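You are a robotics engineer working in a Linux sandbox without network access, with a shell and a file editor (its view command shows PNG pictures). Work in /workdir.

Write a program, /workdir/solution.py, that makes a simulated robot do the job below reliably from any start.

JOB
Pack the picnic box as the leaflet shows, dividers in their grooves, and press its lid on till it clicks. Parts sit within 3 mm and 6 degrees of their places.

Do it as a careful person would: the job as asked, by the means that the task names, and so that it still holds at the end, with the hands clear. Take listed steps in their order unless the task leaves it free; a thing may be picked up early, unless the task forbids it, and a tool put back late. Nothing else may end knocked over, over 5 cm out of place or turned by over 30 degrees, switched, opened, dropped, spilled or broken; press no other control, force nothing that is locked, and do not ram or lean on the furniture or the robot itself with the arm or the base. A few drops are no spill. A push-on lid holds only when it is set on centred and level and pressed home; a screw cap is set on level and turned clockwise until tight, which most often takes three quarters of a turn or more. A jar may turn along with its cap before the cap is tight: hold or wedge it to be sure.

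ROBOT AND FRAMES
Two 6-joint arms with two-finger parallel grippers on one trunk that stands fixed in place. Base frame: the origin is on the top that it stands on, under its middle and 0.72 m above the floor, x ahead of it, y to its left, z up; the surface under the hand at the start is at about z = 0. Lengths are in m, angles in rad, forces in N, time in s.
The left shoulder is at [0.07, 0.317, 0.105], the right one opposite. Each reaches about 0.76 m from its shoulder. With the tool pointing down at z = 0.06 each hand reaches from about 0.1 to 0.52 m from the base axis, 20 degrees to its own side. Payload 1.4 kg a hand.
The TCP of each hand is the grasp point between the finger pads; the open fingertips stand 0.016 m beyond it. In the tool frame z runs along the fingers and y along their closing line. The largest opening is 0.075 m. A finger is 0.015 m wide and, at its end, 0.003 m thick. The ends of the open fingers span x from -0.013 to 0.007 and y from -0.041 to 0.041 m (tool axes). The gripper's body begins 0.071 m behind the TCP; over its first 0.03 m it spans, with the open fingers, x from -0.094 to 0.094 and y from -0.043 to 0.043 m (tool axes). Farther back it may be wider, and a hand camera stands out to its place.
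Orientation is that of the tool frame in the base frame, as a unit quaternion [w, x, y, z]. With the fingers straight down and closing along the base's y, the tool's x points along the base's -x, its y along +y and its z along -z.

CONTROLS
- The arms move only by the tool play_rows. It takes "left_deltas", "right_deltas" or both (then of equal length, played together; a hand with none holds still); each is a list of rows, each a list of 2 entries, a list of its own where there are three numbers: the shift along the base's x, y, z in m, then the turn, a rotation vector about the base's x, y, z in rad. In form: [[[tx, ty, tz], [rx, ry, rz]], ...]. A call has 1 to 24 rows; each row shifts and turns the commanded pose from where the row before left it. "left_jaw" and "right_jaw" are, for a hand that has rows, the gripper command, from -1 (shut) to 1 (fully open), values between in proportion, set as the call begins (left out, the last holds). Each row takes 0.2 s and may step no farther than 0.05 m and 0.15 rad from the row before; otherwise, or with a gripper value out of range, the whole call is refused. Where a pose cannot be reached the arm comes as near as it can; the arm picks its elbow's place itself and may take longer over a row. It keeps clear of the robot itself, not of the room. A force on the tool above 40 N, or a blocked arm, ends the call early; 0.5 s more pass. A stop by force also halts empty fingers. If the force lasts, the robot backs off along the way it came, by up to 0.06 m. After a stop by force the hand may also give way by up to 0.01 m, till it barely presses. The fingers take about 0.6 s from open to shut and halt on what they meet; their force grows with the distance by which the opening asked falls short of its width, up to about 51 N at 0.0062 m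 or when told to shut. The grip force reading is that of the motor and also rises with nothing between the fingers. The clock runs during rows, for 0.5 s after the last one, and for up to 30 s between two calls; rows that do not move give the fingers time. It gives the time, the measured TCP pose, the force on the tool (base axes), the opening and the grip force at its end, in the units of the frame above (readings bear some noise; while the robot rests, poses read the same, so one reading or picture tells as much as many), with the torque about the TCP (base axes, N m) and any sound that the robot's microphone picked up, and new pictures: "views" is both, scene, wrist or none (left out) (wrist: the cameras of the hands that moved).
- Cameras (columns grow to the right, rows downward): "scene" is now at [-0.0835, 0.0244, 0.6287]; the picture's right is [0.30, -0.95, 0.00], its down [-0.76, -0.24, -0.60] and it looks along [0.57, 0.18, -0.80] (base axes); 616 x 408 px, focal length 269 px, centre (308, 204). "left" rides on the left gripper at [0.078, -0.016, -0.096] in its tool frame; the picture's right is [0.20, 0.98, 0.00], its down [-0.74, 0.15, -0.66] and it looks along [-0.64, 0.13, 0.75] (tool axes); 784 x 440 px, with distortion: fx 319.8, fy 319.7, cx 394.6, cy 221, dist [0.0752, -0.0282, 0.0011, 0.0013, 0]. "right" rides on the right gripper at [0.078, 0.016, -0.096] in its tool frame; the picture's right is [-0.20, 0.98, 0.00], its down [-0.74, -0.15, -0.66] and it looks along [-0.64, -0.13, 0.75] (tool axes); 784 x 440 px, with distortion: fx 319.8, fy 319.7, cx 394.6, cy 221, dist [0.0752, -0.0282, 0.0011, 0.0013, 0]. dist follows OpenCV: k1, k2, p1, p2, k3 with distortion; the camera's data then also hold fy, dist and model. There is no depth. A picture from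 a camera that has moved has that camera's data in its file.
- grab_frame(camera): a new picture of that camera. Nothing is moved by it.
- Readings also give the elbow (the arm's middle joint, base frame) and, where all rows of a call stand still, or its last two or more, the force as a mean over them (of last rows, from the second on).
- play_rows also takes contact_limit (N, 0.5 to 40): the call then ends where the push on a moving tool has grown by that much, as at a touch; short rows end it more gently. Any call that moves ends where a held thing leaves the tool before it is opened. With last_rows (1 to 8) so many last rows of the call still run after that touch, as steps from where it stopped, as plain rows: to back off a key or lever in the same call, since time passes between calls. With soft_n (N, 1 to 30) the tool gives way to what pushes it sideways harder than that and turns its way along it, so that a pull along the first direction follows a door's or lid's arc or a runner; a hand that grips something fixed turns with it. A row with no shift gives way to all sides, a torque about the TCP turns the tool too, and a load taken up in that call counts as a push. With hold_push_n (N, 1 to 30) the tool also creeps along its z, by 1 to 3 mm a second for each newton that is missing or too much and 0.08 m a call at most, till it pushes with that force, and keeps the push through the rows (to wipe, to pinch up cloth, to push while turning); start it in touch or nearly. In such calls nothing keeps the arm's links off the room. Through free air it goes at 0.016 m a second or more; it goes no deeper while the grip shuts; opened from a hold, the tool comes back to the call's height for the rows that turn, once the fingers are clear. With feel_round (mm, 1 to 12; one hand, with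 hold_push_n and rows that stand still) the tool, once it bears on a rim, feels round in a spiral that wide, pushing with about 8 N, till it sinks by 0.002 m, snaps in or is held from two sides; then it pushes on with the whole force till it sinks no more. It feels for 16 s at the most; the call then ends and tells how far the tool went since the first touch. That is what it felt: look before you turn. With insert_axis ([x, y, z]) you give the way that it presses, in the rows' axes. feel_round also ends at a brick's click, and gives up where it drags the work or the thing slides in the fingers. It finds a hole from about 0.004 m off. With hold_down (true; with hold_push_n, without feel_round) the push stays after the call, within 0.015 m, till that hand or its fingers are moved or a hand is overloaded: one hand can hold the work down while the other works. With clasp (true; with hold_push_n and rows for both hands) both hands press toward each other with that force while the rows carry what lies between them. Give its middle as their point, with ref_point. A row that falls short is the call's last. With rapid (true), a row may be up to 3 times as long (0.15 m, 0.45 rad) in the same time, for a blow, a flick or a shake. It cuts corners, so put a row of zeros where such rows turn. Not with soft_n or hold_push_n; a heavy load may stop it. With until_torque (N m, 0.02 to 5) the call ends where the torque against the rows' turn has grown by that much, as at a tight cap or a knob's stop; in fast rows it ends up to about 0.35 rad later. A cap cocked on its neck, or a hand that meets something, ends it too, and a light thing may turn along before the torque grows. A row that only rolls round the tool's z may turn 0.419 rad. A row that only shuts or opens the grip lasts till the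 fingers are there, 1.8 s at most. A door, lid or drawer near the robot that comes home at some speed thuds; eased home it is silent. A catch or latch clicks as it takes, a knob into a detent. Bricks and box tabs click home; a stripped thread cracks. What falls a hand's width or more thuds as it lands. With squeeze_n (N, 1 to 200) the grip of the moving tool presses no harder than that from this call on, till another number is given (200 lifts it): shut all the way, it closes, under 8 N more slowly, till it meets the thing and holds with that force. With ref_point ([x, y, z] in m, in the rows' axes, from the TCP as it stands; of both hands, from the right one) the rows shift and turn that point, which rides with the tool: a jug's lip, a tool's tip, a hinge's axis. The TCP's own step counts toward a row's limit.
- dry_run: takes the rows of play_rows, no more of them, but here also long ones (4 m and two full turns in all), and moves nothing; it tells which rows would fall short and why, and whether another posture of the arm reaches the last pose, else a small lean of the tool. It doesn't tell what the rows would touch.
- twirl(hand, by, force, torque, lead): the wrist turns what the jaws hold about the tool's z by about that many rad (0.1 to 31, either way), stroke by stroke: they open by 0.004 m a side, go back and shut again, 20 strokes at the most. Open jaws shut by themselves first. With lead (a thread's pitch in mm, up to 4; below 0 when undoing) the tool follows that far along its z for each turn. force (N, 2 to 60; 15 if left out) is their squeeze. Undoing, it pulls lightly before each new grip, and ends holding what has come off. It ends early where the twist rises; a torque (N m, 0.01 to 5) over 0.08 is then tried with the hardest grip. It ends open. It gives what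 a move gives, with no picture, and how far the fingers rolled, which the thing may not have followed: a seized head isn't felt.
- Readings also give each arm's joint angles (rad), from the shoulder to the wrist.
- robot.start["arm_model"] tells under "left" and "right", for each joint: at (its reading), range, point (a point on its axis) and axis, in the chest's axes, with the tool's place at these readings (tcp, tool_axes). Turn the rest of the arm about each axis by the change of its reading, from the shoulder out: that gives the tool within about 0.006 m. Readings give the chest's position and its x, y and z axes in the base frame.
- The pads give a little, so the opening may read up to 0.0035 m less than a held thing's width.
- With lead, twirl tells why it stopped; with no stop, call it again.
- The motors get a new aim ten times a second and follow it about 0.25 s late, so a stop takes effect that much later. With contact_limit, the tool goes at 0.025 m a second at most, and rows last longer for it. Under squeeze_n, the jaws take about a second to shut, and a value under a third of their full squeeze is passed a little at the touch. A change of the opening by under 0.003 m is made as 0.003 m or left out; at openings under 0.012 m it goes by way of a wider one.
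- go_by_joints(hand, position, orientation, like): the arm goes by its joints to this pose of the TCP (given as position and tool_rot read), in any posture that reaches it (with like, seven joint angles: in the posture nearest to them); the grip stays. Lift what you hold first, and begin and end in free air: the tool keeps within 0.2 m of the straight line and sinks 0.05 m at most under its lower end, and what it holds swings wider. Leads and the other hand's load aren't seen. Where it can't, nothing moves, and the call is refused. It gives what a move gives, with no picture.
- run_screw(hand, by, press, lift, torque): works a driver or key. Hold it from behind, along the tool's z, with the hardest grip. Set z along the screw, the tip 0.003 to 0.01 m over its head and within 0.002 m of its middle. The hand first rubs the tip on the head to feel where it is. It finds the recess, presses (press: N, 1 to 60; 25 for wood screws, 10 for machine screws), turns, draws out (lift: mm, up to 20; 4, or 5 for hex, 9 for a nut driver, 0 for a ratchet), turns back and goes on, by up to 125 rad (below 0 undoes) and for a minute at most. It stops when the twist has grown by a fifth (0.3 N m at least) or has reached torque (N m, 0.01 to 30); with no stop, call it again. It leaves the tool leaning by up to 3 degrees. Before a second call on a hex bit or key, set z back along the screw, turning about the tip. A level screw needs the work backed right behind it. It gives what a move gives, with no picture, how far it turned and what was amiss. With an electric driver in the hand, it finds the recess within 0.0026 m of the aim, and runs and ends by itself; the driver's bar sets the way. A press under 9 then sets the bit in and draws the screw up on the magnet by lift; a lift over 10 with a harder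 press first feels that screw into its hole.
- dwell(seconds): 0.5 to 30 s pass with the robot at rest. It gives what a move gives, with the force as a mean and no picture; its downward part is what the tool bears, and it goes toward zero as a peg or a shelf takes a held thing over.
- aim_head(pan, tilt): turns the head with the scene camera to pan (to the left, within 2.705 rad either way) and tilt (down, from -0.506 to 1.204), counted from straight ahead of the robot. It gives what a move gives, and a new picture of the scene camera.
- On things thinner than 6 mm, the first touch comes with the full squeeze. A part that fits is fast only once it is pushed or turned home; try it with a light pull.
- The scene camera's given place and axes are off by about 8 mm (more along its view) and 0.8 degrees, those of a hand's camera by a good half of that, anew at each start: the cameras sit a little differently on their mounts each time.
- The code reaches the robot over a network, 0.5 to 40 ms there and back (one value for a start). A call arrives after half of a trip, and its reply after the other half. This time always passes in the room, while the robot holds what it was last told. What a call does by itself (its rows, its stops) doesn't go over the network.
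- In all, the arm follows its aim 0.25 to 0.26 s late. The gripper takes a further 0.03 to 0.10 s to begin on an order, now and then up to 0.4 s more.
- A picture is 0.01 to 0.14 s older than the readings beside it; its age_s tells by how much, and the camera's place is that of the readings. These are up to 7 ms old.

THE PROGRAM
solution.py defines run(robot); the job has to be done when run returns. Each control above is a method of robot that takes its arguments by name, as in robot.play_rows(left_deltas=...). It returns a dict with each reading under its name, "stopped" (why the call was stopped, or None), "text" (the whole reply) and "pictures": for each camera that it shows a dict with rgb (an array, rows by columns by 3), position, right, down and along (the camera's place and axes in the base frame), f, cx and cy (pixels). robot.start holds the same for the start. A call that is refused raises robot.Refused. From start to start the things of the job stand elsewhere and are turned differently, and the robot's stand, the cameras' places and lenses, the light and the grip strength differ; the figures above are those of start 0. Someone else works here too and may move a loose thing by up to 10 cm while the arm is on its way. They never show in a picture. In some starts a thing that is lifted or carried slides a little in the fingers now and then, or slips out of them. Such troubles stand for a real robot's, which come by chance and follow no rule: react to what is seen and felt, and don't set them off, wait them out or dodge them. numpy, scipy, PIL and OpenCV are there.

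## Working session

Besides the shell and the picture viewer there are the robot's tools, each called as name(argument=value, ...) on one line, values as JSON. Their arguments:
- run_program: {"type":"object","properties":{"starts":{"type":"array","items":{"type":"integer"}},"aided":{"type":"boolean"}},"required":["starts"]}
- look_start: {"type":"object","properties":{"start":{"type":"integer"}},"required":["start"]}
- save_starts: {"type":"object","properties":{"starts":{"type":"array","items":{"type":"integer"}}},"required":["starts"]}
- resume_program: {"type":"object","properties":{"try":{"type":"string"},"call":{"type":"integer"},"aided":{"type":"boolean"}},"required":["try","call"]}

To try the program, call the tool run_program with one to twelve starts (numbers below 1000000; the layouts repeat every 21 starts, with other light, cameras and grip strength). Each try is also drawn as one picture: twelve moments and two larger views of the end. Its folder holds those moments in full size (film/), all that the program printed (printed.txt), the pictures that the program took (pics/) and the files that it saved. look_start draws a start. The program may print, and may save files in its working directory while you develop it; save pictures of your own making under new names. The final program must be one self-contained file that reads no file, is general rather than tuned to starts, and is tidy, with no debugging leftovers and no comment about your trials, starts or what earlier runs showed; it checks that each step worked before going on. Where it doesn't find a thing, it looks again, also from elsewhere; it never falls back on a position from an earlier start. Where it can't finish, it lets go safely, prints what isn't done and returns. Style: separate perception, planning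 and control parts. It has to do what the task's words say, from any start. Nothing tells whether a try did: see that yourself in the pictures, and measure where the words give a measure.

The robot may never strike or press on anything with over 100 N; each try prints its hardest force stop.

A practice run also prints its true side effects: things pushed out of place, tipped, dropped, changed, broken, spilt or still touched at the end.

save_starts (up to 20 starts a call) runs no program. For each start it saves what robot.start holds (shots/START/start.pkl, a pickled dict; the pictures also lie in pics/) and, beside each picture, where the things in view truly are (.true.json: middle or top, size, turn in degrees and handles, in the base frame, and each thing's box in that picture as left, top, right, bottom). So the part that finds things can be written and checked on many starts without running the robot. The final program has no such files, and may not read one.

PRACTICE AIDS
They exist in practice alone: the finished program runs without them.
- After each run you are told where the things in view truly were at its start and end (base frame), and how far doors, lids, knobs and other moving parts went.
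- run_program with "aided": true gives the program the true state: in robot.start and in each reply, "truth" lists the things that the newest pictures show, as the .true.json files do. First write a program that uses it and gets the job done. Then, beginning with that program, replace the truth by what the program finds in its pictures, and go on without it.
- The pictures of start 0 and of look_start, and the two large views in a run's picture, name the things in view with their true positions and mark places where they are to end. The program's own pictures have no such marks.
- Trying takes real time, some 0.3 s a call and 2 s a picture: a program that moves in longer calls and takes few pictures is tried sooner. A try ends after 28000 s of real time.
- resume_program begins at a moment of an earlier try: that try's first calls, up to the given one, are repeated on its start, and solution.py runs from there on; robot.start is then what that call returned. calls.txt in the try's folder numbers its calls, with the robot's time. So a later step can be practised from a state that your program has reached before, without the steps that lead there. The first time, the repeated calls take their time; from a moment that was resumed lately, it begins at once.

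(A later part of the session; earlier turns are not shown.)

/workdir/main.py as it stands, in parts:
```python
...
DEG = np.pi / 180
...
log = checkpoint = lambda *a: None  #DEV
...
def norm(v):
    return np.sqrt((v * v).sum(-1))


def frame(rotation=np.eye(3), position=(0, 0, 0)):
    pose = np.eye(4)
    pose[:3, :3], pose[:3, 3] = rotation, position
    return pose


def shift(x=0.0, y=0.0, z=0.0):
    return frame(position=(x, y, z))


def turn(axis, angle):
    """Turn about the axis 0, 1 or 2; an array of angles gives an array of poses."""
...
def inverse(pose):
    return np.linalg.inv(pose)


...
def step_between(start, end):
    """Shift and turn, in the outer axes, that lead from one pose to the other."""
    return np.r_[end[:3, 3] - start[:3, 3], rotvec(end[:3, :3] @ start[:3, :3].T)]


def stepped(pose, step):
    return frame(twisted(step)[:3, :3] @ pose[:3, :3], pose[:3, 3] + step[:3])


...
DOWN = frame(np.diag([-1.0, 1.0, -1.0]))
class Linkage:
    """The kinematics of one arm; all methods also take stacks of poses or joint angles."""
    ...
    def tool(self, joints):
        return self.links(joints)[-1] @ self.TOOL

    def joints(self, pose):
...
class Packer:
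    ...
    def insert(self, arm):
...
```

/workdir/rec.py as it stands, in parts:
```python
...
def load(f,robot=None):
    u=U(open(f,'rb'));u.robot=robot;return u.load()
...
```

View /workdir/v/a.png

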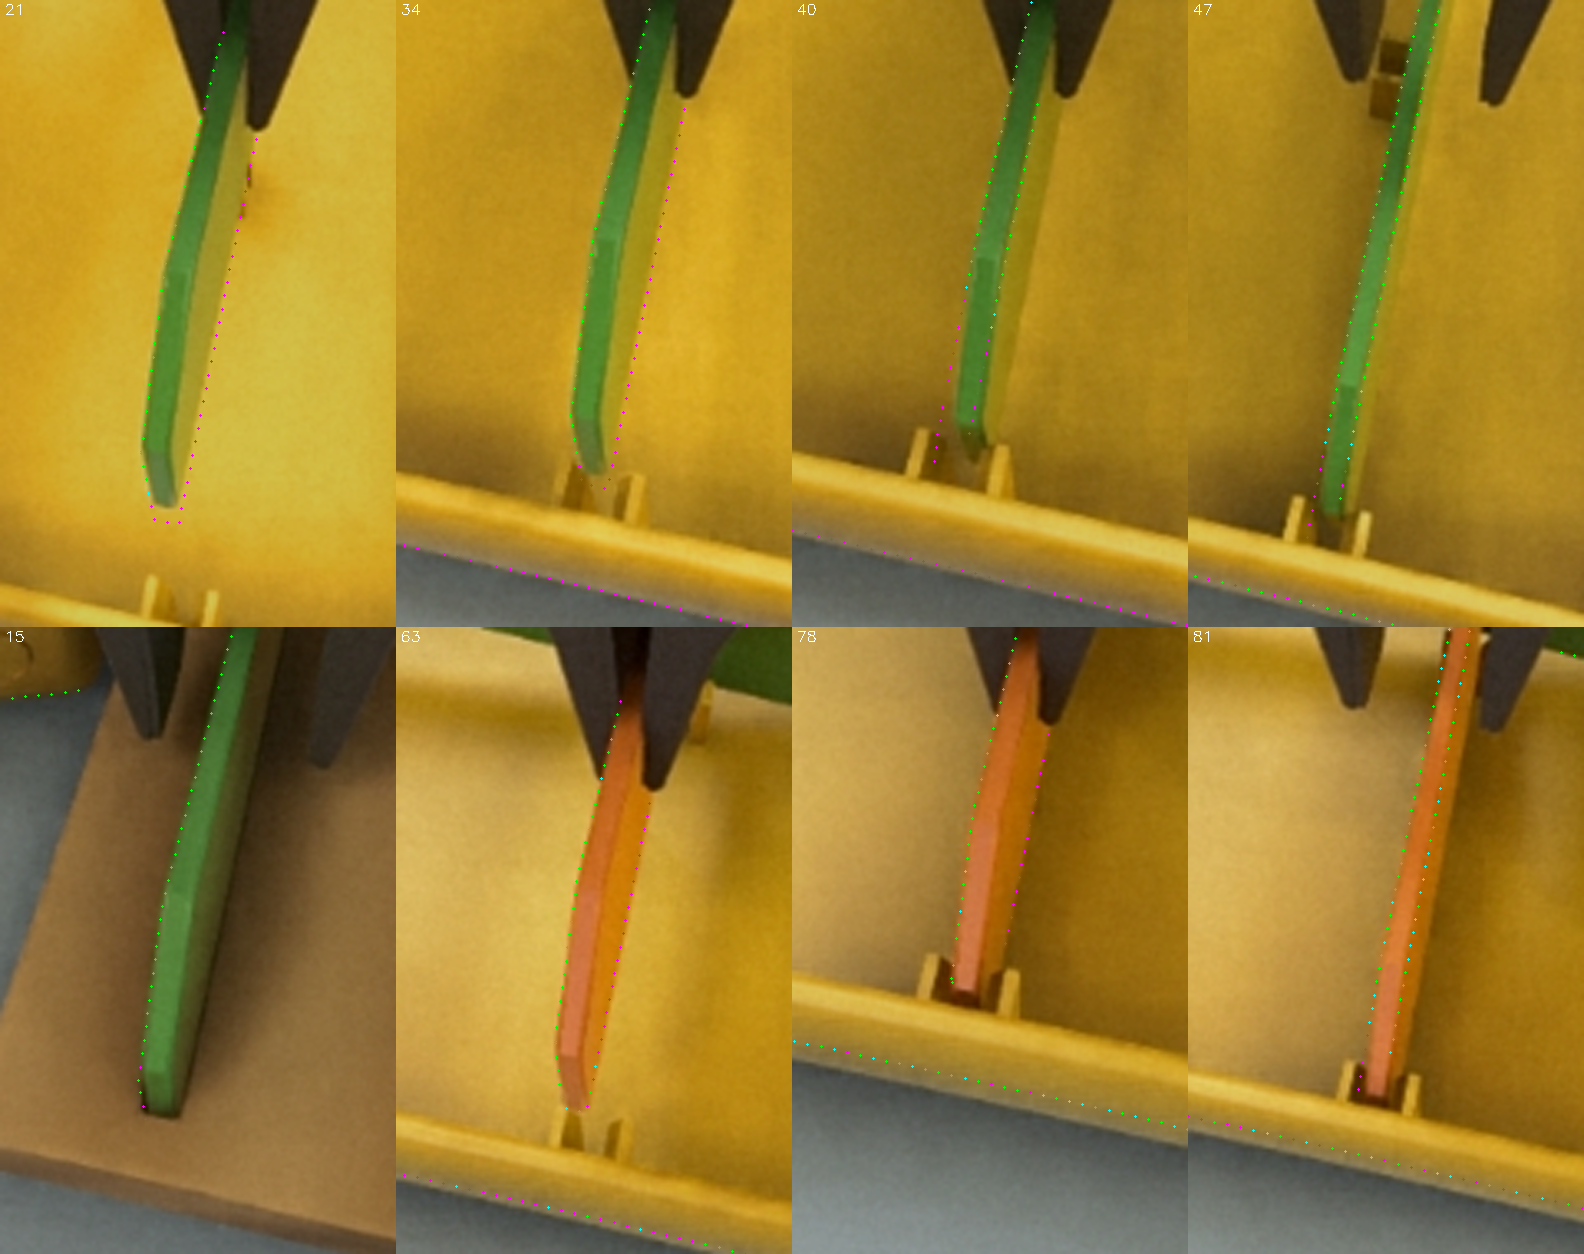

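```bash
cd /workdir; cat > rd.py <<'EOF'
import pickle,glob,numpy as np
def rd(n):
    f=open(glob.glob(f'/workdir/runs/{int(n):03d}_*')[0]+'/log.pkl','rb');o=[]
    while 1:
        try: o.append(pickle.load(f))
        except EOFError: return o
EOF
cat > lag2.py <<'EOF'
from main import *
from rd import rd
import sys
np.set_printoptions(linewidth=200,suppress=True,precision=1)
L=rd(sys.argv[1]);st=L[0][3];lk=Linkage(st['arm_model']['left'])
def pose(r):
    w,*x=r['left_tool_rot'];return frame(Rotation.from_quat([*x,w]).as_matrix(),r['left_position'])
cmd=pose(st);pq=pc=lk.joints(cmd);J=[0,1,3,4,5,6]
f=lambda v:' '.join('%5.0f'%x for x in v*1e3)
for n,name,kw,r in L[1:]:
    if 'left_deltas' in kw:
        for row in kw['left_deltas']: cmd=stepped(cmd,np.ravel(row))
        q=np.array(r['left_joint angles'])[J];qc=lk.joints(cmd)
        if r['stopped']: cmd=pose(r)
        if int(sys.argv[2])<=n<=int(sys.argv[3]): print('%3d'%n,len(kw['left_deltas']),'dcmd',f(qc-pc),'| dq',f(q-pq),'| err',f(q-qc),'|',step_between(cmd,pose(r))[:3]*1e3)
        pq,pc=q,qc
EOF
python3 lag2.py 8 1 43; python3 lag2.py 8 84 136
```

```text
  1 15 dcmd -1342   -62    18    48    -9   260 | dq  -819   -60    11    52  1560   257 | err   523     2    -7     3  1569    -3 | [ 0.8 -2.5  0.6]
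  3 15 dcmd   124    -5     7   -33     4  1658 | dq  -124    -5    12   -33     5  1660 | err   275     1    -1     3  1570    -0 | [ 0.1 -1.1 -0.7]
  6 24 dcmd  -449    35    75  -121     2 -1366 | dq   445    28    84  -123     2 -1360 | err  1170    -6     8     1  1570     6 | [-1.8  0.3  0.2]
  7 17 dcmd  -298    21    51   -81     3  -909 | dq   293    23    42   -80     0  -916 | err  1761    -3    -1     2  1567    -1 | [0.5 0.5 1.2]
  9 2 dcmd    67   -18    97   -79   -18   -69 | dq   -65    -7    90   -73    -7   -68 | err  1629     8    -8     7  1578    -0 | [1.6 0.7 0. ]
 11 2 dcmd   -64     0     2    -7   -12    67 | dq    60   -12    21   -16   -14    56 | err  1753    -5    11    -1  1576   -12 | [ 0.4  3.5 -1.1]
 12 2 dcmd    -5    10   -18     6     5    13 | dq     5     8   -17     2     2    14 | err  1762    -7    12    -5  1573   -11 | [ 1.4  2.3 -0.4]
 13 2 dcmd    -2    22    56   -68     3     2 | dq     3    18    52   -66     0     1 | err  1768   -11     8    -3  1570   -12 | [0.3 1.5 1.3]
 14 2 dcmd     3     3     3    -5     3    -2 | dq    -3     3     5    -6     0    -1 | err  1762   -11    10    -4  1568   -11 | [0.2 1.2 0.8]
 16 2 dcmd    -6     0    -0     1     4     4 | dq     9     4     0     0     5     5 | err  1777    -7    10    -6  1569   -10 | [-0.3  1.1 -0.1]
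 17 1 dcmd     0     0     0     0     0     0 | dq    -4     0    -3     2     0     2 | err  1773    -7     7    -4  1569    -8 | [0.2 1.3 0.1]
 18 2 dcmd     3   -39  -185   225     0    -3 | dq     5   -32  -189   223     0     0 | err  1775     0     3    -5  1568    -5 | [-0.3 -1.4 -1.3]
 19 24 dcmd   408   -18    30     0    -1  1474 | dq  -405   -21    35     2     4  1480 | err   962    -3     9    -4  1574     1 | [-1.1 -0.6 -1.3]
 20 17 dcmd   273   -13    19     3     2   986 | dq  -275    -8     7     9     1   984 | err   414     2    -3     2  1573    -2 | [ 0.2  0.7 -0.1]
 22 2 dcmd    -2    15    94  -110     1     2 | dq     1     8    96  -105     0     3 | err   417    -5    -0     7  1572    -0 | [-1.3  0.2  1. ]
 23 2 dcmd     2     5    -2    -5     0    -2 | dq    -1    11    -5    -2     0    -1 | err   414     2    -3    10  1572     0 | [-1.   0.4  0.1]
 25 2 dcmd    -2    -3    25   -28     2    -2 | dq    -2     0    25   -31     0     0 | err   414     4    -3     7  1570     2 | [ 0.2  1.3 -0.5]
 26 2 dcmd    -4    -3     1     3     2     2 | dq     5    -5     3     0     2     0 | err   423     2    -1     4  1570     1 | [-0.1  0.8 -0.7]
 28 2 dcmd     0     1    -4     3     1    -1 | dq     0     0     0     0     0     0 | err   423     1     3     0  1569     1 | [-0.4  0.8 -1.2]
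 29 2 dcmd    -0     1    -4     3     1    -0 | dq     0     0     0     0     0     0 | err   424    -1     7    -3  1568     2 | [-0.8  0.8 -1.6]
 30 2 dcmd    -0     1    -4     3     1    -0 | dq     0     0    -9     2     0     0 | err   424    -2     2    -4  1567     2 | [1.  0.2 0. ]
 31 2 dcmd    -0    -0     7    -1     2    -0 | dq    -2     3    -1     7     0     0 | err   422     1    -6     4  1565     2 | [1.7 0.7 1.3]
 32 2 dcmd    -3    -2     7    -6     2     0 | dq     6     0     5    -2     2    -2 | err   431     2    -8     8  1565    -0 | [ 0.6 -0.3  1.4]
 33 2 dcmd     4    -3     4    -7    -2    -0 | dq    -4    -3    10    -9     0    -2 | err   423     3    -3     7  1566    -2 | [-0.7  0.4 -0.1]
 35 3 dcmd    -0     2     7   -12    -1     4 | dq     2     0     7   -12     2     0 | err   425     0    -3     7  1569    -6 | [-0.4  0.3  0.8]
 37 3 dcmd     1     3    15   -18    -1     2 | dq    -2     0    12   -16     0     5 | err   422    -3    -6     9  1570    -3 | [0.  0.2 2.1]
 39 3 dcmd    -0     9    20   -25    -0    -2 | dq     2     7    23   -28     1     0 | err   424    -4    -3     5  1571    -1 | [ 0.5 -0.   2.4]
 41 3 dcmd    26   -62   113  -131   -59   -42 | dq   -28   -61   103  -111   -54   -38 | err   370    -3   -13    25  1576     4 | [-1.1  1.5  3.4]
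 43 3 dcmd    -5     9    19   -38    -4   -12 | dq     2    -9    12   -11    -5    -2 | err   377   -21   -20    52  1575    14 | [0. 0. 0.]
 84 2 dcmd    19   110   -92    81   -33    -7 | dq   -18   105   -80    61   -26    -4 | err -1200    -6    15   -12  1584     3 | [ 0.1 -1.   0.2]
 86 2 dcmd     2     6    -1    11     0     5 | dq    -3    10    -7    14    -2     2 | err -1205    -3     8   -10  1582     0 | [ 0.5 -0.1  0.2]
 87 2 dcmd    -0    29    60   -90     1     3 | dq    -4    28    54   -73    -3    -2 | err -1209    -4     2     8  1578    -4 | [-2.   0.3  0.7]
 88 2 dcmd    -4     2     4   -17     4     5 | dq     4     7     0   -18     2     0 | err -1200     1    -2     6  1576    -9 | [-0.7  0.6  0.1]
 89 2 dcmd     1    -5     5     1     1     2 | dq     0    -2     9    -7     0     6 | err -1201     3     2    -1  1575    -5 | [-0.6  0.4 -2.4]
 90 2 dcmd    -0    -3    -5     8     2    -2 | dq     0    -5     3     0     0     0 | err -1201     2    10    -9  1573    -4 | [-1.1 -0.  -3.8]
 91 2 dcmd    -1     2    -9    10     2    -2 | dq     1     0    -5     2     0     0 | err -1199     0    14   -17  1571    -2 | [-0.  -0.1 -3. ]
 92 2 dcmd     0     0     1     3     2    -3 | dq    -3     2   -12    14     0     0 | err -1202     2     1    -5  1569     1 | [ 0.8  1.3 -0.5]
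 94 2 dcmd    -3    -3    14    -9     2    -0 | dq     5    -2    17    -5     3    -2 | err -1194     3     4    -1  1570    -1 | [-0.7 -0.4 -3.1]
 95 2 dcmd     2    -1    -4    -4    -2     0 | dq    -2     0    -3    -9     0     0 | err -1198     4     6    -6  1572    -1 | [-0.1 -0.1 -3.5]
 96 1 dcmd     0     0     0     0     0     0 | dq     0     0    -9     5    -2     0 | err -1198     4    -3    -1  1570    -1 | [ 0.7  0.9 -1.1]
 97 2 dcmd    -2   -70  -176   247     1     2 | dq     4   -70  -167   245     4     2 | err -1192     4     6    -3  1573    -1 | [ 0.  -0.2 -4. ]
 98 11 dcmd  -760  -363   463   -69    35    69 | dq   763  -370   464   -61    37    71 | err   331    -2     7     5  1575     1 | [-2.4 -0.7 -1.8]
100 2 dcmd     3    28    72  -108     2    -1 | dq    -4    16    78  -110     0     0 | err   325   -14    14     3  1574     2 | [-3.9  0.   0. ]
101 2 dcmd    -3    12    -8     0     6     1 | dq     4    21   -14     0     3     0 | err   332    -5     7     3  1571     1 | [-1.9 -0.8 -0.8]
102 2 dcmd     1    -8     5     4    -0    -0 | dq     0    -2     0     1     0     0 | err   331     1     2    -0  1571     1 | [-0.1 -2.  -1.3]
103 2 dcmd     2    -7     5     3    -1    -1 | dq    -4    -5     7     0    -2    -2 | err   325     3     4    -3  1570    -0 | [-0.2 -1.1 -2.1]
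105 2 dcmd    -2    26    53   -80     1     1 | dq     7    17    55   -70     6     2 | err   334    -6     6     7  1575     1 | [-2.4 -2.2 -0.3]
106 2 dcmd     4     9    -0   -12    -2    -0 | dq    -3    14    -4    -8     1     0 | err   327    -1     2    11  1578     2 | [-2.7 -1.8 -1.8]
107 2 dcmd     1    -5     2    -4    -4    -1 | dq    -4    -3     9   -16    -3     0 | err   322     1     9    -1  1579     2 | [-2.2 -0.5 -2.8]
108 2 dcmd    -3     0    -8    14    -2    -1 | dq     2     0   -12    12     2     2 | err   327     0     5    -3  1583     6 | [-0.7 -0.6 -1.6]
109 2 dcmd    -1    -1     5     0     1    -0 | dq     0    -2     5     0    -2    -2 | err   327    -0     6    -3  1580     4 | [-0.1  0.1 -1.3]
111 2 dcmd    -4    -0     0     1    -1     0 | dq     3     0     3     0     0    -2 | err   334    -0     8    -4  1581     2 | [-1.   0.5 -2. ]
112 2 dcmd     0     1    -4     1    -1     2 | dq     0     2    -7     2     0     0 | err   334     1     5    -3  1583    -0 | [-0.4  0.2 -0.6]
113 2 dcmd     1     1     4    -4    -0     2 | dq    -3    -2     6     0    -5     2 | err   330    -2     6     1  1578    -0 | [-1.1  1.  -1. ]
114 2 dcmd    -3     1    -1    -2     4     1 | dq     2     3    -4     0     1     0 | err   335     0     3     3  1575    -1 | [-1.1  1.1 -1.4]
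115 2 dcmd    -1    22    33   -55     3     0 | dq     3    18    33   -54     4     0 | err   340    -4     4     4  1576    -2 | [-1.6  0.3 -0.1]
116 2 dcmd     3     5    -0    -3    -1     2 | dq    -2     5     0    -5     2     2 | err   335    -4     4     2  1580    -2 | [-0.9 -0.  -0.1]
118 2 dcmd     1    -2     3    -0    -5    -2 | dq     0    -2     5    -7    -2     0 | err   334    -4     6    -5  1583    -0 | [-0.2  0.7  0.2]
119 2 dcmd    -1     1    -3     8    -3    -0 | dq     0     0     2    -2     0     0 | err   335    -5    11   -14  1585     0 | [0.5 0.8 0.3]
120 3 dcmd     0     0     0     0     0     0 | dq     0     0     0     2    -2    -4 | err   335    -5    11   -12  1583    -4 | [0.4 1.1 0.4]
121 2 dcmd     0   -70  -129   199    -0    -0 | dq     2   -68  -125   199     0     0 | err   337    -3    15   -12  1583    -3 | [-0.9  0.3 -2.2]
123 11 dcmd   687   554  -760   181  -284  -368 | dq  -693   550  -760   176  -291  -363 | err -1043    -6    15   -17  1576     2 | [-0.3  1.7 -0.8]
125 2 dcmd     3    19    68   -77   -16   -12 | dq    -2    21    61   -63    -7   -12 | err -1048    -4     9    -3  1585     2 | [-1.1  1.1 -0.5]
127 2 dcmd     4     3    12   -22   -14    -4 | dq    -5     9     0    -9   -18    -7 | err -1058     1    -3     9  1582    -0 | [-1.3  1.1 -0.7]
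128 2 dcmd    -1    19    72   -98     4     2 | dq    -2    10    86  -111     0     0 | err -1059    -8    11    -4  1577    -3 | [-1.7  1.2  0.8]
129 2 dcmd    -1     9   -14    15     4     3 | dq     4    11   -12     7     2     0 | err -1054    -6    13   -12  1575    -5 | [0.  0.7 0.5]
130 2 dcmd     2    -2    -1     7     3     3 | dq     0     0    -4     5     2     2 | err -1055    -4     9   -15  1574    -7 | [1.4 1.1 0.9]
131 2 dcmd     0    -3     5     1     2     1 | dq    -2    -2     2     3     0     5 | err -1057    -2     6   -13  1571    -3 | [1.9 1.  1. ]
133 2 dcmd     3    -4     4    -1    -1    -8 | dq    -2     0    -2     6     0    -2 | err -1062     2     0    -6  1572     3 | [ 1.7  0.2 -0.5]
134 2 dcmd     1    -3     3    -6    -0    -5 | dq     0    -2     5    -2     3    -1 | err -1063     3     2    -2  1575     7 | [ 0.6 -0.7 -2.4]
135 2 dcmd     1    -1    -3    -3    -5    -4 | dq     0     0    -1    -2     0    -7 | err -1064     4     4    -1  1580     4 | [-0.  -0.1 -3. ]
136 1 dcmd     0     0     0     0     0     0 | dq    -1    -3    -2    -3    -3    -2 | err -1065     1     2    -4  1577     2 | [ 0.5  0.9 -0.5]
```

```bash
cd /workdir; cp solution.py sol_rec.py; cat > solution.py <<'EOF'
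import sys; sys.path.insert(0,'/workdir')
from main import *
def run(robot):
    st=robot.start;lk=Linkage(st['arm_model']['left']);rng=np.random.default_rng(1)
    def pose(r):
        w,*x=r['left_tool_rot'];return frame(Rotation.from_quat([*x,w]).as_matrix(),r['left_position'])
    S={'cmd':pose(st)};f=lambda v:' '.join('%4.0f'%x for x in v*1e3);out=open('dev.txt','w')
    def play(steps,tag='',dwell=0):
        for s in steps: S['cmd']=stepped(S['cmd'],s)
        r=robot.dwell(seconds=dwell) if dwell else robot.play_rows(left_deltas=[np.reshape(s,(2,3)).tolist() for s in steps])
        q=np.array(r['left_joint angles'])[[0,1,3,4,5,6]]*(-1,1,1,1,1,1)-(0,0,0,0,np.pi/2,0)
        print('%6.1f %8s'%(r['clock'],tag),f(q-lk.joints(S['cmd'])),'|',np.round(step_between(S['cmd'],pose(r))[:3]*1e3,1),np.round(r['left_wrist_force'],1),file=out,flush=True)
    home=shift(.2,.55,.06)@turn(2,60*DEG)@DOWN;Z=np.zeros(6)
    home=shift(.30,.30,.09)@turn(2,-30*DEG)@turn(1,-10*DEG)@DOWN
    play([step_between(S['cmd'],home)/12]*12,'go')
    for mode in('still','dwell','slow','dither','ditherz'):
        for k in range(4):
            tgt=stepped(home,np.r_[rng.normal(size=2)*.003,.012*(-1)**k,rng.normal(size=3)*.01]);d=step_between(S['cmd'],tgt)
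            if mode=='still':
                play([d],mode)
                for i in range(5): play([Z])
            elif mode=='dwell':
                play([d],mode)
                for i in range(3): play([],dwell=1.5)
            elif mode=='slow':
                play([d*w for w in np.array([8,6,4,3,2,1.3,.8,.5,.3,.1])/26],mode)
                for i in range(2): play([Z])
            else:
                v=np.array([1,1,1,5,5,5.])*1e-3 if mode=='dither' else np.array([0,0,1,0,0,0])*1e-3
                offs=[Z]+[v*a for a in(2.5,-2,1.6,-1.2,.9,-.6,.3)]+[Z]
                play([d]+list(np.diff(offs,axis=0)),mode)
                for i in range(2): play([Z])
EOF
```

```text
(no output)
```

run_program(starts=[7], aided=true)

```text
start 7: the program ran to its end; ended at 93 s after 77 calls; force stops 0; side effects: none; picture: runs/009_start7/film.png
truly, at the start (base frame, m): seaweed rice roll middle [0.558, 0.562, 0.021], turned -145.0 degrees; long divider middle [0.297, 0.021, 0.026], turned -135.0 degrees; short divider middle [0.269, 0.049, 0.026], turned -135.0 degrees; sauce bottle middle [0.19, 0.052, 0.026], turned 36.0 degrees; seaweed rice roll middle [0.571, 0.706, 0.015], turned 57.0 degrees; seaweed rice roll middle [0.48, 0.596, 0.015], turned -46.0 degrees; seaweed rice roll middle [0.498, 0.464, 0.021], turned 176.0 degrees; fluted cup middle [0.368, 0.416, 0.017], turned -28.0 degrees; rice cake middle [0.298, 0.364, 0.022], turned -118.0 degrees; fluted cup middle [0.105, 0.15, 0.017], turned 77.0 degrees; rice cake middle [0.164, 0.375, 0.016], turned 145.0 degrees; omelette slice middle [0.249, 0.102, 0.021], turned 78.0 degrees; omelette slice middle [0.352, 0.011, 0.021], turned -116.0 degrees; snap lid middle [0.684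, 0.481, 0.031], turned -33.0 degrees; flags drawer middle [0.437, -0.414, 0.042], slid to 0.0 (shut 0.0, open 0.22); candles drawer middle [0.437, -0.414, -0.098], slid to 0.0 (shut 0.0, open 0.22)
truly, at the end (base frame, m): seaweed rice roll middle [0.558, 0.562, 0.021], turned -145.0 degrees; long divider middle [0.297, 0.021, 0.026], turned -135.0 degrees; short divider middle [0.269, 0.049, 0.026], turned -135.0 degrees; sauce bottle middle [0.19, 0.052, 0.026], turned 36.0 degrees; seaweed rice roll middle [0.48, 0.596, 0.015], turned -46.0 degrees; fluted cup middle [0.368, 0.416, 0.017], turned -28.0 degrees; rice cake middle [0.298, 0.364, 0.022], turned -118.0 degrees; fluted cup middle [0.105, 0.15, 0.017], turned 77.0 degrees; rice cake middle [0.164, 0.375, 0.016], turned 145.0 degrees; omelette slice middle [0.249, 0.102, 0.021], turned 78.0 degrees; omelette slice middle [0.352, 0.011, 0.021], turned -116.0 degrees; snap lid middle [0.684, 0.481, 0.031], turned -33.0 degrees; picnic box middle [0.395, 0.239, 0.019], turned -135.0 degrees; picnic lunch kit board middle [0.438, 0.297, 0.009], turned -135.0 degrees; flags drawer middle [0.437, -0.414, 0.042], slid to 0.0 (shut 0.0, open 0.22); candles drawer middle [0.437, -0.414, -0.098], slid to 0.0 (shut 0.0, open 0.22)
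truly, parts that move: flags drawer slides from 0 (shut) to 220 (open) mm: 0 at the start, 0 to 0 on the way, 0 at the end; candles drawer slides from 0 (shut) to 220 (open) mm: 0 at the start, 0 to 0 on the way, 0 at the end
```

```bash
cd /workdir; cat runs/009*/dev.txt
```

```text
   3.0       go  -10   -3   -4    9    1    7 | [-0.8 -2.7  1.3] [0.9 0.1 0.3]
   3.8    still   -9    1   -4    3   -1    5 | [ 1.2 -3.5  0.4] [ 0.7 -1.1 -2.1]
   4.5            -9    1   -6    5   -1    5 | [ 1.3 -3.5  0.9] [-0.4 -0.9 -0.2]
   5.2            -9    1   -6    5   -1    5 | [ 1.  -3.3  1.2] [ 0.4 -0.3 -0.6]
   6.0            -9    1   -6    5   -1    5 | [ 1.1 -3.3  1.2] [ 0.2 -0.7  0.2]
   6.7            -9    1   -6    5   -1    5 | [ 1.1 -3.3  1.3] [ 0.3 -0.4 -0.9]
   7.4            -9    1   -6    5   -1    5 | [ 1.1 -3.3  1.3] [ 0.5 -0.9 -0.5]
   8.1    still   -2   -0   -4    2   -4   -2 | [ 0.9 -1.2  1. ] [-0.6  0.2  1.4]
   8.8            -2   -0   -4    4   -4   -2 | [ 0.8 -1.4  0.9] [-0.1 -0.4  0.2]
   9.6            -2   -0   -3    4   -4   -2 | [ 0.8 -1.4  0.9] [0.1 0.5 0.6]
  10.3            -2   -0   -3    4   -4   -2 | [ 0.8 -1.4  0.9] [-0.4  0.7  0.2]
  11.0            -2   -0   -3    2   -4   -2 | [ 0.7 -1.4  0.8] [0.1 0.5 0. ]
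  11.7            -2   -0   -3    2   -4   -2 | [ 0.7 -1.4  0.8] [0.3 0.1 0.3]
  12.4    still   -2   10    4   -9    3   -1 | [ 2.1 -0.1 -3. ] [-0.3  0.1 -0.6]
  13.2            -2   10    2   -9    5   -1 | [ 2.6 -0.2 -2.6] [-0.6  0.5  0.1]
  13.9            -2   10    2   -9    5   -1 | [ 2.6 -0.2 -2.6] [ 0.1  0.  -1.4]
  14.6            -2   10    2   -9    5   -1 | [ 2.6 -0.2 -2.6] [-1.2 -0.4 -0.9]
  15.3            -2   10    0   -9    5   -1 | [ 2.6 -0.1 -2.5] [-0.2 -0.1  0. ]
  16.0            -2   10    0   -9    5   -1 | [ 2.6 -0.1 -2.5] [ 0.3  0.  -0.2]
  16.8    still   -4    2    2   -1    0   -5 | [ 0.3 -0.5 -1.1] [ 1.4 -0.2 -0.1]
  17.5            -4    2    2   -1    0   -5 | [ 0.2 -0.6 -1.2] [ 0.6  0.  -0.1]
  18.2            -4    2    2   -1    0   -5 | [ 0.1 -0.6 -1.2] [ 1.4 -0.3 -0.5]
  18.9            -4    2    2   -1    0   -5 | [ 0.1 -0.6 -1.2] [ 0.8  0.6 -0.4]
  19.6            -4    2    2   -1    0   -5 | [ 0.1 -0.6 -1.2] [1.7 0.8 0. ]
  20.4            -4    2    2   -1    0   -5 | [ 0.2 -0.6 -1.3] [ 0.5 -1.   1.1]
  21.1    dwell    3    1   13  -13   -7    0 | [ 0.1 -0.6 -3.6] [ 0.5 -0.1 -0.9]
  23.1             3    1   13  -13   -7    0 | [ 0.3 -0.7 -3.5] [ 1.1  0.2 -0.8]
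  25.1             3    1   13  -13   -7    0 | [ 0.3 -0.7 -3.4] [ 0.6  0.5 -1. ]
  27.1             3   -1   13  -13   -7    0 | [ 0.4 -0.7 -3.3] [ 1.   0.5 -0.3]
  27.8    dwell   -7   -6   15   -7    7    3 | [-1.7 -0.9 -2.4] [ 0.5 -0.1  1.6]
  29.8            -7   -6   15   -7    7    3 | [-1.9 -1.  -2.5] [0.1 0.6 0. ]
  31.8            -7   -7   17   -7    7    3 | [-1.9 -1.  -2.5] [ 1.9 -0.1  0.1]
  33.8            -7   -7   17   -7    7    3 | [-2.  -1.  -2.6] [ 1.4 -0.4  0.2]
  34.5    dwell   -3   -4    9  -10    3   -1 | [ 0.8 -0.7 -1.6] [-1.9  0.  -1.5]
  36.5            -3   -4    9  -10    3   -1 | [ 1.  -0.7 -1.6] [-1.9  0.2 -0.5]
  38.5            -3   -4    9  -10    3   -1 | [ 1.1 -0.8 -1.5] [-0.9 -0.1 -0.6]
  40.6            -3   -4    7  -10    3   -1 | [ 1.1 -0.8 -1.5] [-1.3  0.2 -0.2]
  41.3    dwell    0   -0    1    1    9    4 | [-0.3  0.9 -0.6] [ 1.8 -0.7  0.4]
  43.3             0   -0    1    1    9    4 | [-0.5  0.9 -0.5] [ 2.   0.1 -0.2]
  45.3             0   -0    1    1    9    4 | [-0.5  0.9 -0.5] [ 1.  -0.3  0. ]
  47.3             0   -0    1    1    9    4 | [-0.6  1.  -0.6] [0.9 1.1 0.9]
  49.8     slow    0   -6   11   -6   -0   -2 | [-0.9 -0.5 -1.7] [ 0.   0.5 -1.5]
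  50.5             0   -6   11   -6   -0   -2 | [-0.9 -0.5 -1.6] [ 0.8 -0.2 -0.8]
  51.2             0   -6   11   -6   -0   -2 | [-0.9 -0.5 -1.6] [-0.6 -0.5  0.5]
  53.8     slow   -5   -5    2    8    5   -1 | [-1.6 -0.3  0.6] [-0.2  0.2 -0.1]
  54.5            -5   -5    2    8    5   -1 | [-1.6 -0.3  0.6] [0.2 0.  0.2]
  55.2            -5   -5    2    8    5   -1 | [-1.7 -0.3  0.5] [ 0.1 -0.2  0.9]
  57.7     slow    4   -0    0    0   -3   -7 | [ 0.5 -0.1  0.3] [-0.8  0.2 -1. ]
  58.4             4   -0   -2    0   -3   -7 | [ 0.6 -0.1  0.3] [-1.7  0.4 -0.5]
  59.1             4   -0   -2    0   -3   -7 | [ 0.6 -0.1  0.4] [-1.2 -0.3  0.4]
  61.7     slow   -2   -2   -1    7    8    5 | [-1.2  0.2  0.6] [0.7 0.  0.5]
  62.4            -2   -2   -1    7    8    5 | [-1.2  0.2  0.6] [ 0.5 -0.6  0.8]
  63.1            -2   -2   -1    7    8    5 | [-1.2  0.3  0.6] [-0.4  0.6  0.4]
  65.4   dither    1   -2    1   -0    0   -2 | [ 0.6 -0.2  0.3] [-1.9  1.1 -1.2]
  66.1             1   -2   -1   -0    0   -2 | [ 0.7 -0.2  0.3] [-1.1 -0.1 -1. ]
  66.8             1   -2   -1   -0    0   -2 | [ 0.7 -0.2  0.3] [-1.2  0.6 -0.2]
  69.2   dither   -0    1    2   -1   -0   -7 | [ 0.5  0.1 -0.7] [1.6 1.2 1. ]
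  69.9            -0    1    2   -1   -0   -7 | [ 0.5  0.1 -0.7] [0.9 0.2 0.2]
  70.6            -0    1    2   -1   -0   -7 | [ 0.4  0.1 -0.7] [ 1.1 -0.1  0.6]
  72.9   dither    4   -2    3   -0   -0   -4 | [-0.2  1.  -0.6] [ 0.2  0.1 -0.1]
  73.6             4   -2    3   -0   -0   -4 | [-0.2  1.  -0.6] [ 1.  -0.1  0.1]
  74.3             4   -2    3   -0   -0   -4 | [-0.2  1.  -0.6] [ 0.8 -0.7 -0.7]
  76.7   dither   -0    1   -1    2    3   -2 | [ 0.4 -0.2 -0.5] [-0.4  1.3  1.1]
  77.4            -0    1   -1    2    3   -2 | [ 0.4 -0.2 -0.5] [-0.3 -0.6  0.7]
  78.1            -0    1   -1    2    3   -2 | [ 0.4 -0.2 -0.5] [-0.5  0.4 -0.6]
  80.4  ditherz   -1   -3    4    0    1   -0 | [-1.  -0.4 -0.7] [ 1.2  0.5 -0.1]
  81.1            -1   -3    4    0    1   -0 | [-1.  -0.4 -0.7] [0.7 0.  0.7]
  81.8            -1   -3    4    0    1   -0 | [-1.  -0.4 -0.7] [0.7 0.8 0.1]
  84.2  ditherz    4   -2   -0    4   -3   -6 | [-0.2  0.4  0.4] [ 0.3 -0.1  0.2]
  84.9             4   -2   -0    4   -3   -6 | [-0.2  0.4  0.4] [0.4 0.9 0.4]
  85.6             4   -2   -0    4   -3   -6 | [-0.2  0.3  0.4] [0.  0.4 0.4]
  87.9  ditherz   -3   -6    5   -0   -1   -1 | [-0.7 -1.3 -0.1] [ 0.  -0.2 -0.4]
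  88.6            -1   -6    5   -0   -1   -1 | [-0.7 -1.  -0.1] [ 0.4 -0.2 -0.3]
  89.3            -1   -6    5   -0   -1   -1 | [-0.7 -1.  -0.1] [ 0.  -0.3 -0.1]
  91.7  ditherz    2   -6    7    4   -5   -6 | [-1.6 -0.3 -0.3] [ 2.5 -0.2  0.2]
  92.4             2   -6    7    4   -5   -6 | [-1.6 -0.3 -0.4] [ 1.4 -0.2  0.3]
  93.1             2   -6    7    4   -5   -6 | [-1.6 -0.3 -0.4] [ 0.8  0.9 -0.7]
```

```bash
cd /workdir; cat > solution.py <<'EOF'
import sys; sys.path.insert(0,'/workdir')
from main import *
def run(robot):
    np.set_printoptions(linewidth=200,suppress=True,precision=1)
    st=robot.start;lk=Linkage(st['arm_model']['left']);rng=np.random.default_rng(1)
    def pose(r):
        w,*x=r['left_tool_rot'];return frame(Rotation.from_quat([*x,w]).as_matrix(),r['left_position'])
    S={'cmd':pose(st)};f=lambda v:' '.join('%4.0f'%x for x in v*1e3);out=open('dev.txt','w')
    def play(poses,tag=''):
        steps=[step_between(a,b) for a,b in zip([S['cmd']]+poses,poses)];S['cmd']=poses[-1]
        r=robot.play_rows(left_deltas=[np.reshape(s,(2,3)).tolist() for s in steps])
        e=step_between(S['cmd'],pose(r))
        print('%6.1f %8s'%(r['clock'],tag),f(lk.joints(pose(r))-lk.joints(S['cmd'])),'|',e*1e3,file=out,flush=True);return e
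    B=np.array([6,7,12,10,7,6])*1e-3;signs=np.array(list(itertools.product((1,-1),repeat=6)))
    V={'A':[1.6,-1.3,1.05,-.85,.65,-.5,.3],'B':[2.4,-1.9,1.4,-1.0,.6],'C':[2.6,-2.2,1.9,-1.6,1.3,-1,.75,-.5,.25],'D':[1.8,-1.2,.6]}
    for home in(shift(.30,.30,.10)@turn(2,-30*DEG)@turn(1,-10*DEG)@DOWN,shift(.55,.55,.11)@turn(2,25*DEG)@turn(1,-40*DEG)@DOWN):
      d=step_between(S['cmd'],home);play([stepped(S['cmd'],d*k/14) for k in range(1,15)],'go')
      for mode,amps in V.items():
        E=[]
        for k in range(6):
            tgt=stepped(home,np.r_[rng.normal(size=2)*.003,.012*(-1)**k,rng.normal(size=3)*.01]);q=lk.joints(tgt)
            sg=signs[norm(lk.tool(q+signs*B)[:,:3,3]-lk.tool(q)[:3,3]).argmin()]
            E.append(play([tgt]+[lk.tool(q+a*sg*B)@inverse(lk.tool(q))@tgt for a in amps]+[tgt],mode))
        print(mode,sg,'mean',np.mean(E,0)*1e3,'sd',np.std(E,0,ddof=1)*1e3,file=out,flush=True)
EOF
```

```text
(no output)
```

run_program(starts=[7], aided=true)

```text
start 7: the program ran to its end; ended at 109 s after 50 calls; force stops 0; side effects: none; picture: runs/010_start7/film.png
truly, at the start (base frame, m): seaweed rice roll middle [0.558, 0.562, 0.021], turned -145.0 degrees; long divider middle [0.297, 0.021, 0.026], turned -135.0 degrees; short divider middle [0.269, 0.049, 0.026], turned -135.0 degrees; sauce bottle middle [0.19, 0.052, 0.026], turned 36.0 degrees; seaweed rice roll middle [0.571, 0.706, 0.015], turned 57.0 degrees; seaweed rice roll middle [0.48, 0.596, 0.015], turned -46.0 degrees; seaweed rice roll middle [0.498, 0.464, 0.021], turned 176.0 degrees; fluted cup middle [0.368, 0.416, 0.017], turned -28.0 degrees; rice cake middle [0.298, 0.364, 0.022], turned -118.0 degrees; fluted cup middle [0.105, 0.15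, 0.017], turned 77.0 degrees; rice cake middle [0.164, 0.375, 0.016], turned 145.0 degrees; omelette slice middle [0.249, 0.102, 0.021], turned 78.0 degrees; omelette slice middle [0.352, 0.011, 0.021], turned -116.0 degrees; snap lid middle [0.684, 0.481, 0.031], turned -33.0 degrees; flags drawer middle [0.437, -0.414, 0.042], slid to 0.0 (shut 0.0, open 0.22); candles drawer middle [0.437, -0.414, -0.098], slid to 0.0 (shut 0.0, open 0.22)
truly, at the end (base frame, m): seaweed rice roll middle [0.558, 0.562, 0.021], turned -145.0 degrees; long divider middle [0.297, 0.021, 0.026], turned -135.0 degrees; short divider middle [0.269, 0.049, 0.026], turned -135.0 degrees; sauce bottle middle [0.19, 0.052, 0.026], turned 36.0 degrees; seaweed rice roll middle [0.48, 0.596, 0.015], turned -46.0 degrees; seaweed rice roll middle [0.498, 0.464, 0.021], turned 176.0 degrees; fluted cup middle [0.368, 0.416, 0.017], turned -28.0 degrees; rice cake middle [0.298, 0.364, 0.022], turned -118.0 degrees; fluted cup middle [0.105, 0.15, 0.017], turned 77.0 degrees; omelette slice middle [0.249, 0.102, 0.021], turned 78.0 degrees; omelette slice middle [0.352, 0.011, 0.021], turned -116.0 degrees; snap lid middle [0.684, 0.481, 0.031], turned -33.0 degrees; flags drawer middle [0.437, -0.414, 0.042], slid to 0.0 (shut 0.0, open 0.22); picnic lunch kit board middle [0.438, 0.297, 0.009], turned -135.0 degrees; candles drawer middle [0.437, -0.414, -0.098], slid to 0.0 (shut 0.0, open 0.22); teal class t-shirt middle [0.804, 0.729, 0.032], its own corners (two of the hem, then the upper outer ends) [[0.745, 0.782, 0.001], [0.802, 0.737, 0.001], [0.769, 0.625, 0.001], [0.82, 0.822, 0.001]], the middle of its top edge [0.848, 0.654, 0.005], 21% lying open
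truly, parts that move: flags drawer slides from 0 (shut) to 220 (open) mm: 0 at the start, 0 to 0 on the way, 0 at the end; candles drawer slides from 0 (shut) to 220 (open) mm: 0 at the start, 0 to 0 on the way, 0 at the end
```

```bash
cd /workdir; grep mean runs/010*/dev.txt; head -30 runs/010*/dev.txt
```

```text
A [-1 -1  1 -1  1 -1] mean [ 0.3  0.9  0.5  3.2  1.9 -0.8] sd [0.6 0.5 0.2 1.7 1.5 1.9]
B [-1 -1  1 -1  1 -1] mean [ 0.3  0.2  0.1  2.1  3.6 -2.8] sd [0.6 0.5 0.6 1.6 1.7 2. ]
C [-1 -1  1 -1  1 -1] mean [ 0.7  0.3 -0.4  3.   1.7 -1.9] sd [0.6 0.6 0.4 0.9 1.  2.6]
D [-1 -1  1 -1  1 -1] mean [ 0.6  0.6  0.1  3.3  1.  -1.3] sd [0.3 0.7 0.4 2.2 0.8 2.4]
A [ 1  1 -1  1 -1  1] mean [ 0.6  0.5 -0.2 -0.3  4.4  0.7] sd [1.1 0.6 1.9 2.4 4.  2.1]
B [ 1  1 -1  1 -1  1] mean [ 0.7  0.3  1.9  2.1  1.6 -0.5] sd [0.3 0.8 0.7 1.9 1.6 1.3]
C [ 1  1 -1  1 -1  1] mean [0.8 0.2 2.4 2.6 0.4 0.4] sd [0.5 0.4 1.2 2.  2.  0.6]
D [ 1  1 -1  1 -1  1] mean [ 0.3  0.2 -0.4 -1.   6.6  0.6] sd [0.6 0.6 1.4 2.2 4.3 1.6]
   3.4       go    1   -2   -8   12   -3   -8 | [-0.5  0.   2.5 -2.2  0.7 -7. ]
   5.7        A    1    5   -6    5    3    0 | [0.4 0.6 0.5 2.7 3.7 1.6]
   8.0        A   -2    4   -5    2    3   -1 | [ 0.8  0.   0.4  2.7  0.8 -2.4]
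  10.4        A   -0    2   -4    2    4   -3 | [ 0.5  0.8  0.5  4.6  0.4 -2.1]
  12.7        A    6   -3    1    3   -1   -8 | [-0.8  1.6  0.4  0.4  0.4 -2.1]
  15.0        A    1    5   -8    6    4   -3 | [ 0.6  1.   0.8  4.8  3.5 -1.3]
  17.3        A    2    3   -4    3    4   -1 | [0.2 1.1 0.3 4.2 2.5 1.6]
A [-1 -1  1 -1  1 -1] mean [ 0.3  0.9  0.5  3.2  1.9 -0.8] sd [0.6 0.5 0.2 1.7 1.5 1.9]
  19.2        B   -3    3   -3    3    2   -3 | [ 0.  -0.2  0.1  2.7  3.  -5.6]
  21.2        B   -2    3   -5    4    2    1 | [ 0.2 -0.2  0.5  2.1  2.5 -0.9]
  23.1        B   -1    7   -7    4    0   -0 | [ 0.9 -0.3  0.2  0.5  3.7 -1.2]
  25.0        B    0   -2    1    3    3   -4 | [-0.7  0.7  0.2  3.5  1.2 -3.5]
  26.9        B    4    6   -1    1   -2   -8 | [ 0.1  1.  -1.1 -0.1  5.7 -4.3]
  28.9        B   -2    9  -10    7    4    0 | [ 1.   0.2  0.6  4.   5.4 -1.1]
B [-1 -1  1 -1  1 -1] mean [ 0.3  0.2  0.1  2.1  3.6 -2.8] sd [0.6 0.5 0.6 1.6 1.7 2. ]
  31.6        C    1    6   -3   -2    4    0 | [ 1.2  0.8 -0.5  3.7  0.7  1.4]
  34.3        C    3    1    2   -0    1   -5 | [-0.4  1.2 -0.6  2.1  1.9 -1.6]
  37.0        C    0    4   -4    2    3   -0 | [0.5 0.6 0.1 3.4 2.5 0.6]
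  39.8        C   -3    5   -1   -3    2   -3 | [ 1.1 -0.4 -0.8  2.1  0.5 -5.2]
  42.5        C   -4    7   -3   -1    4   -1 | [ 1.  -0.2 -0.8  4.3  3.1 -4. ]
  45.2        C   -2    5   -5    2    2   -1 | [ 1.   0.   0.2  2.6  1.6 -2.7]
C [-1 -1  1 -1  1 -1] mean [ 0.7  0.3 -0.4  3.   1.7 -1.9] sd [0.6 0.6 0.4 0.9 1.  2.6]
  46.8        D    1    4   -4    1    0   -3 | [ 0.8  0.3  0.1  1.   1.  -2.7]
  48.3        D    1    6   -3   -0    1   -3 | [ 1.   0.5 -0.4  1.4  1.7 -1.1]
  49.8        D   -2    4   -4    2    4    4 | [ 0.7 -0.1  0.2  3.4  1.7  1.8]
  51.3        D   -4    3   -3    2    7    1 | [ 0.4  0.1  0.1  7.1  1.4 -2.8]
  52.8        D    2    1   -0   -0    3   -1 | [ 0.2  1.   0.   3.1 -0.1  1.4]
  54.4        D    4    3   -5    3    2   -9 | [ 0.8  1.7  0.7  3.9  0.1 -4.1]
D [-1 -1  1 -1  1 -1] mean [ 0.6  0.6  0.1  3.3  1.  -1.3] sd [0.3 0.7 0.4 2.2 0.8 2.4]
  57.7       go    5    2  -10    8  -10   -9 | [-0.3  1.7  2.  -1.1 -1.9 -8. ]
```

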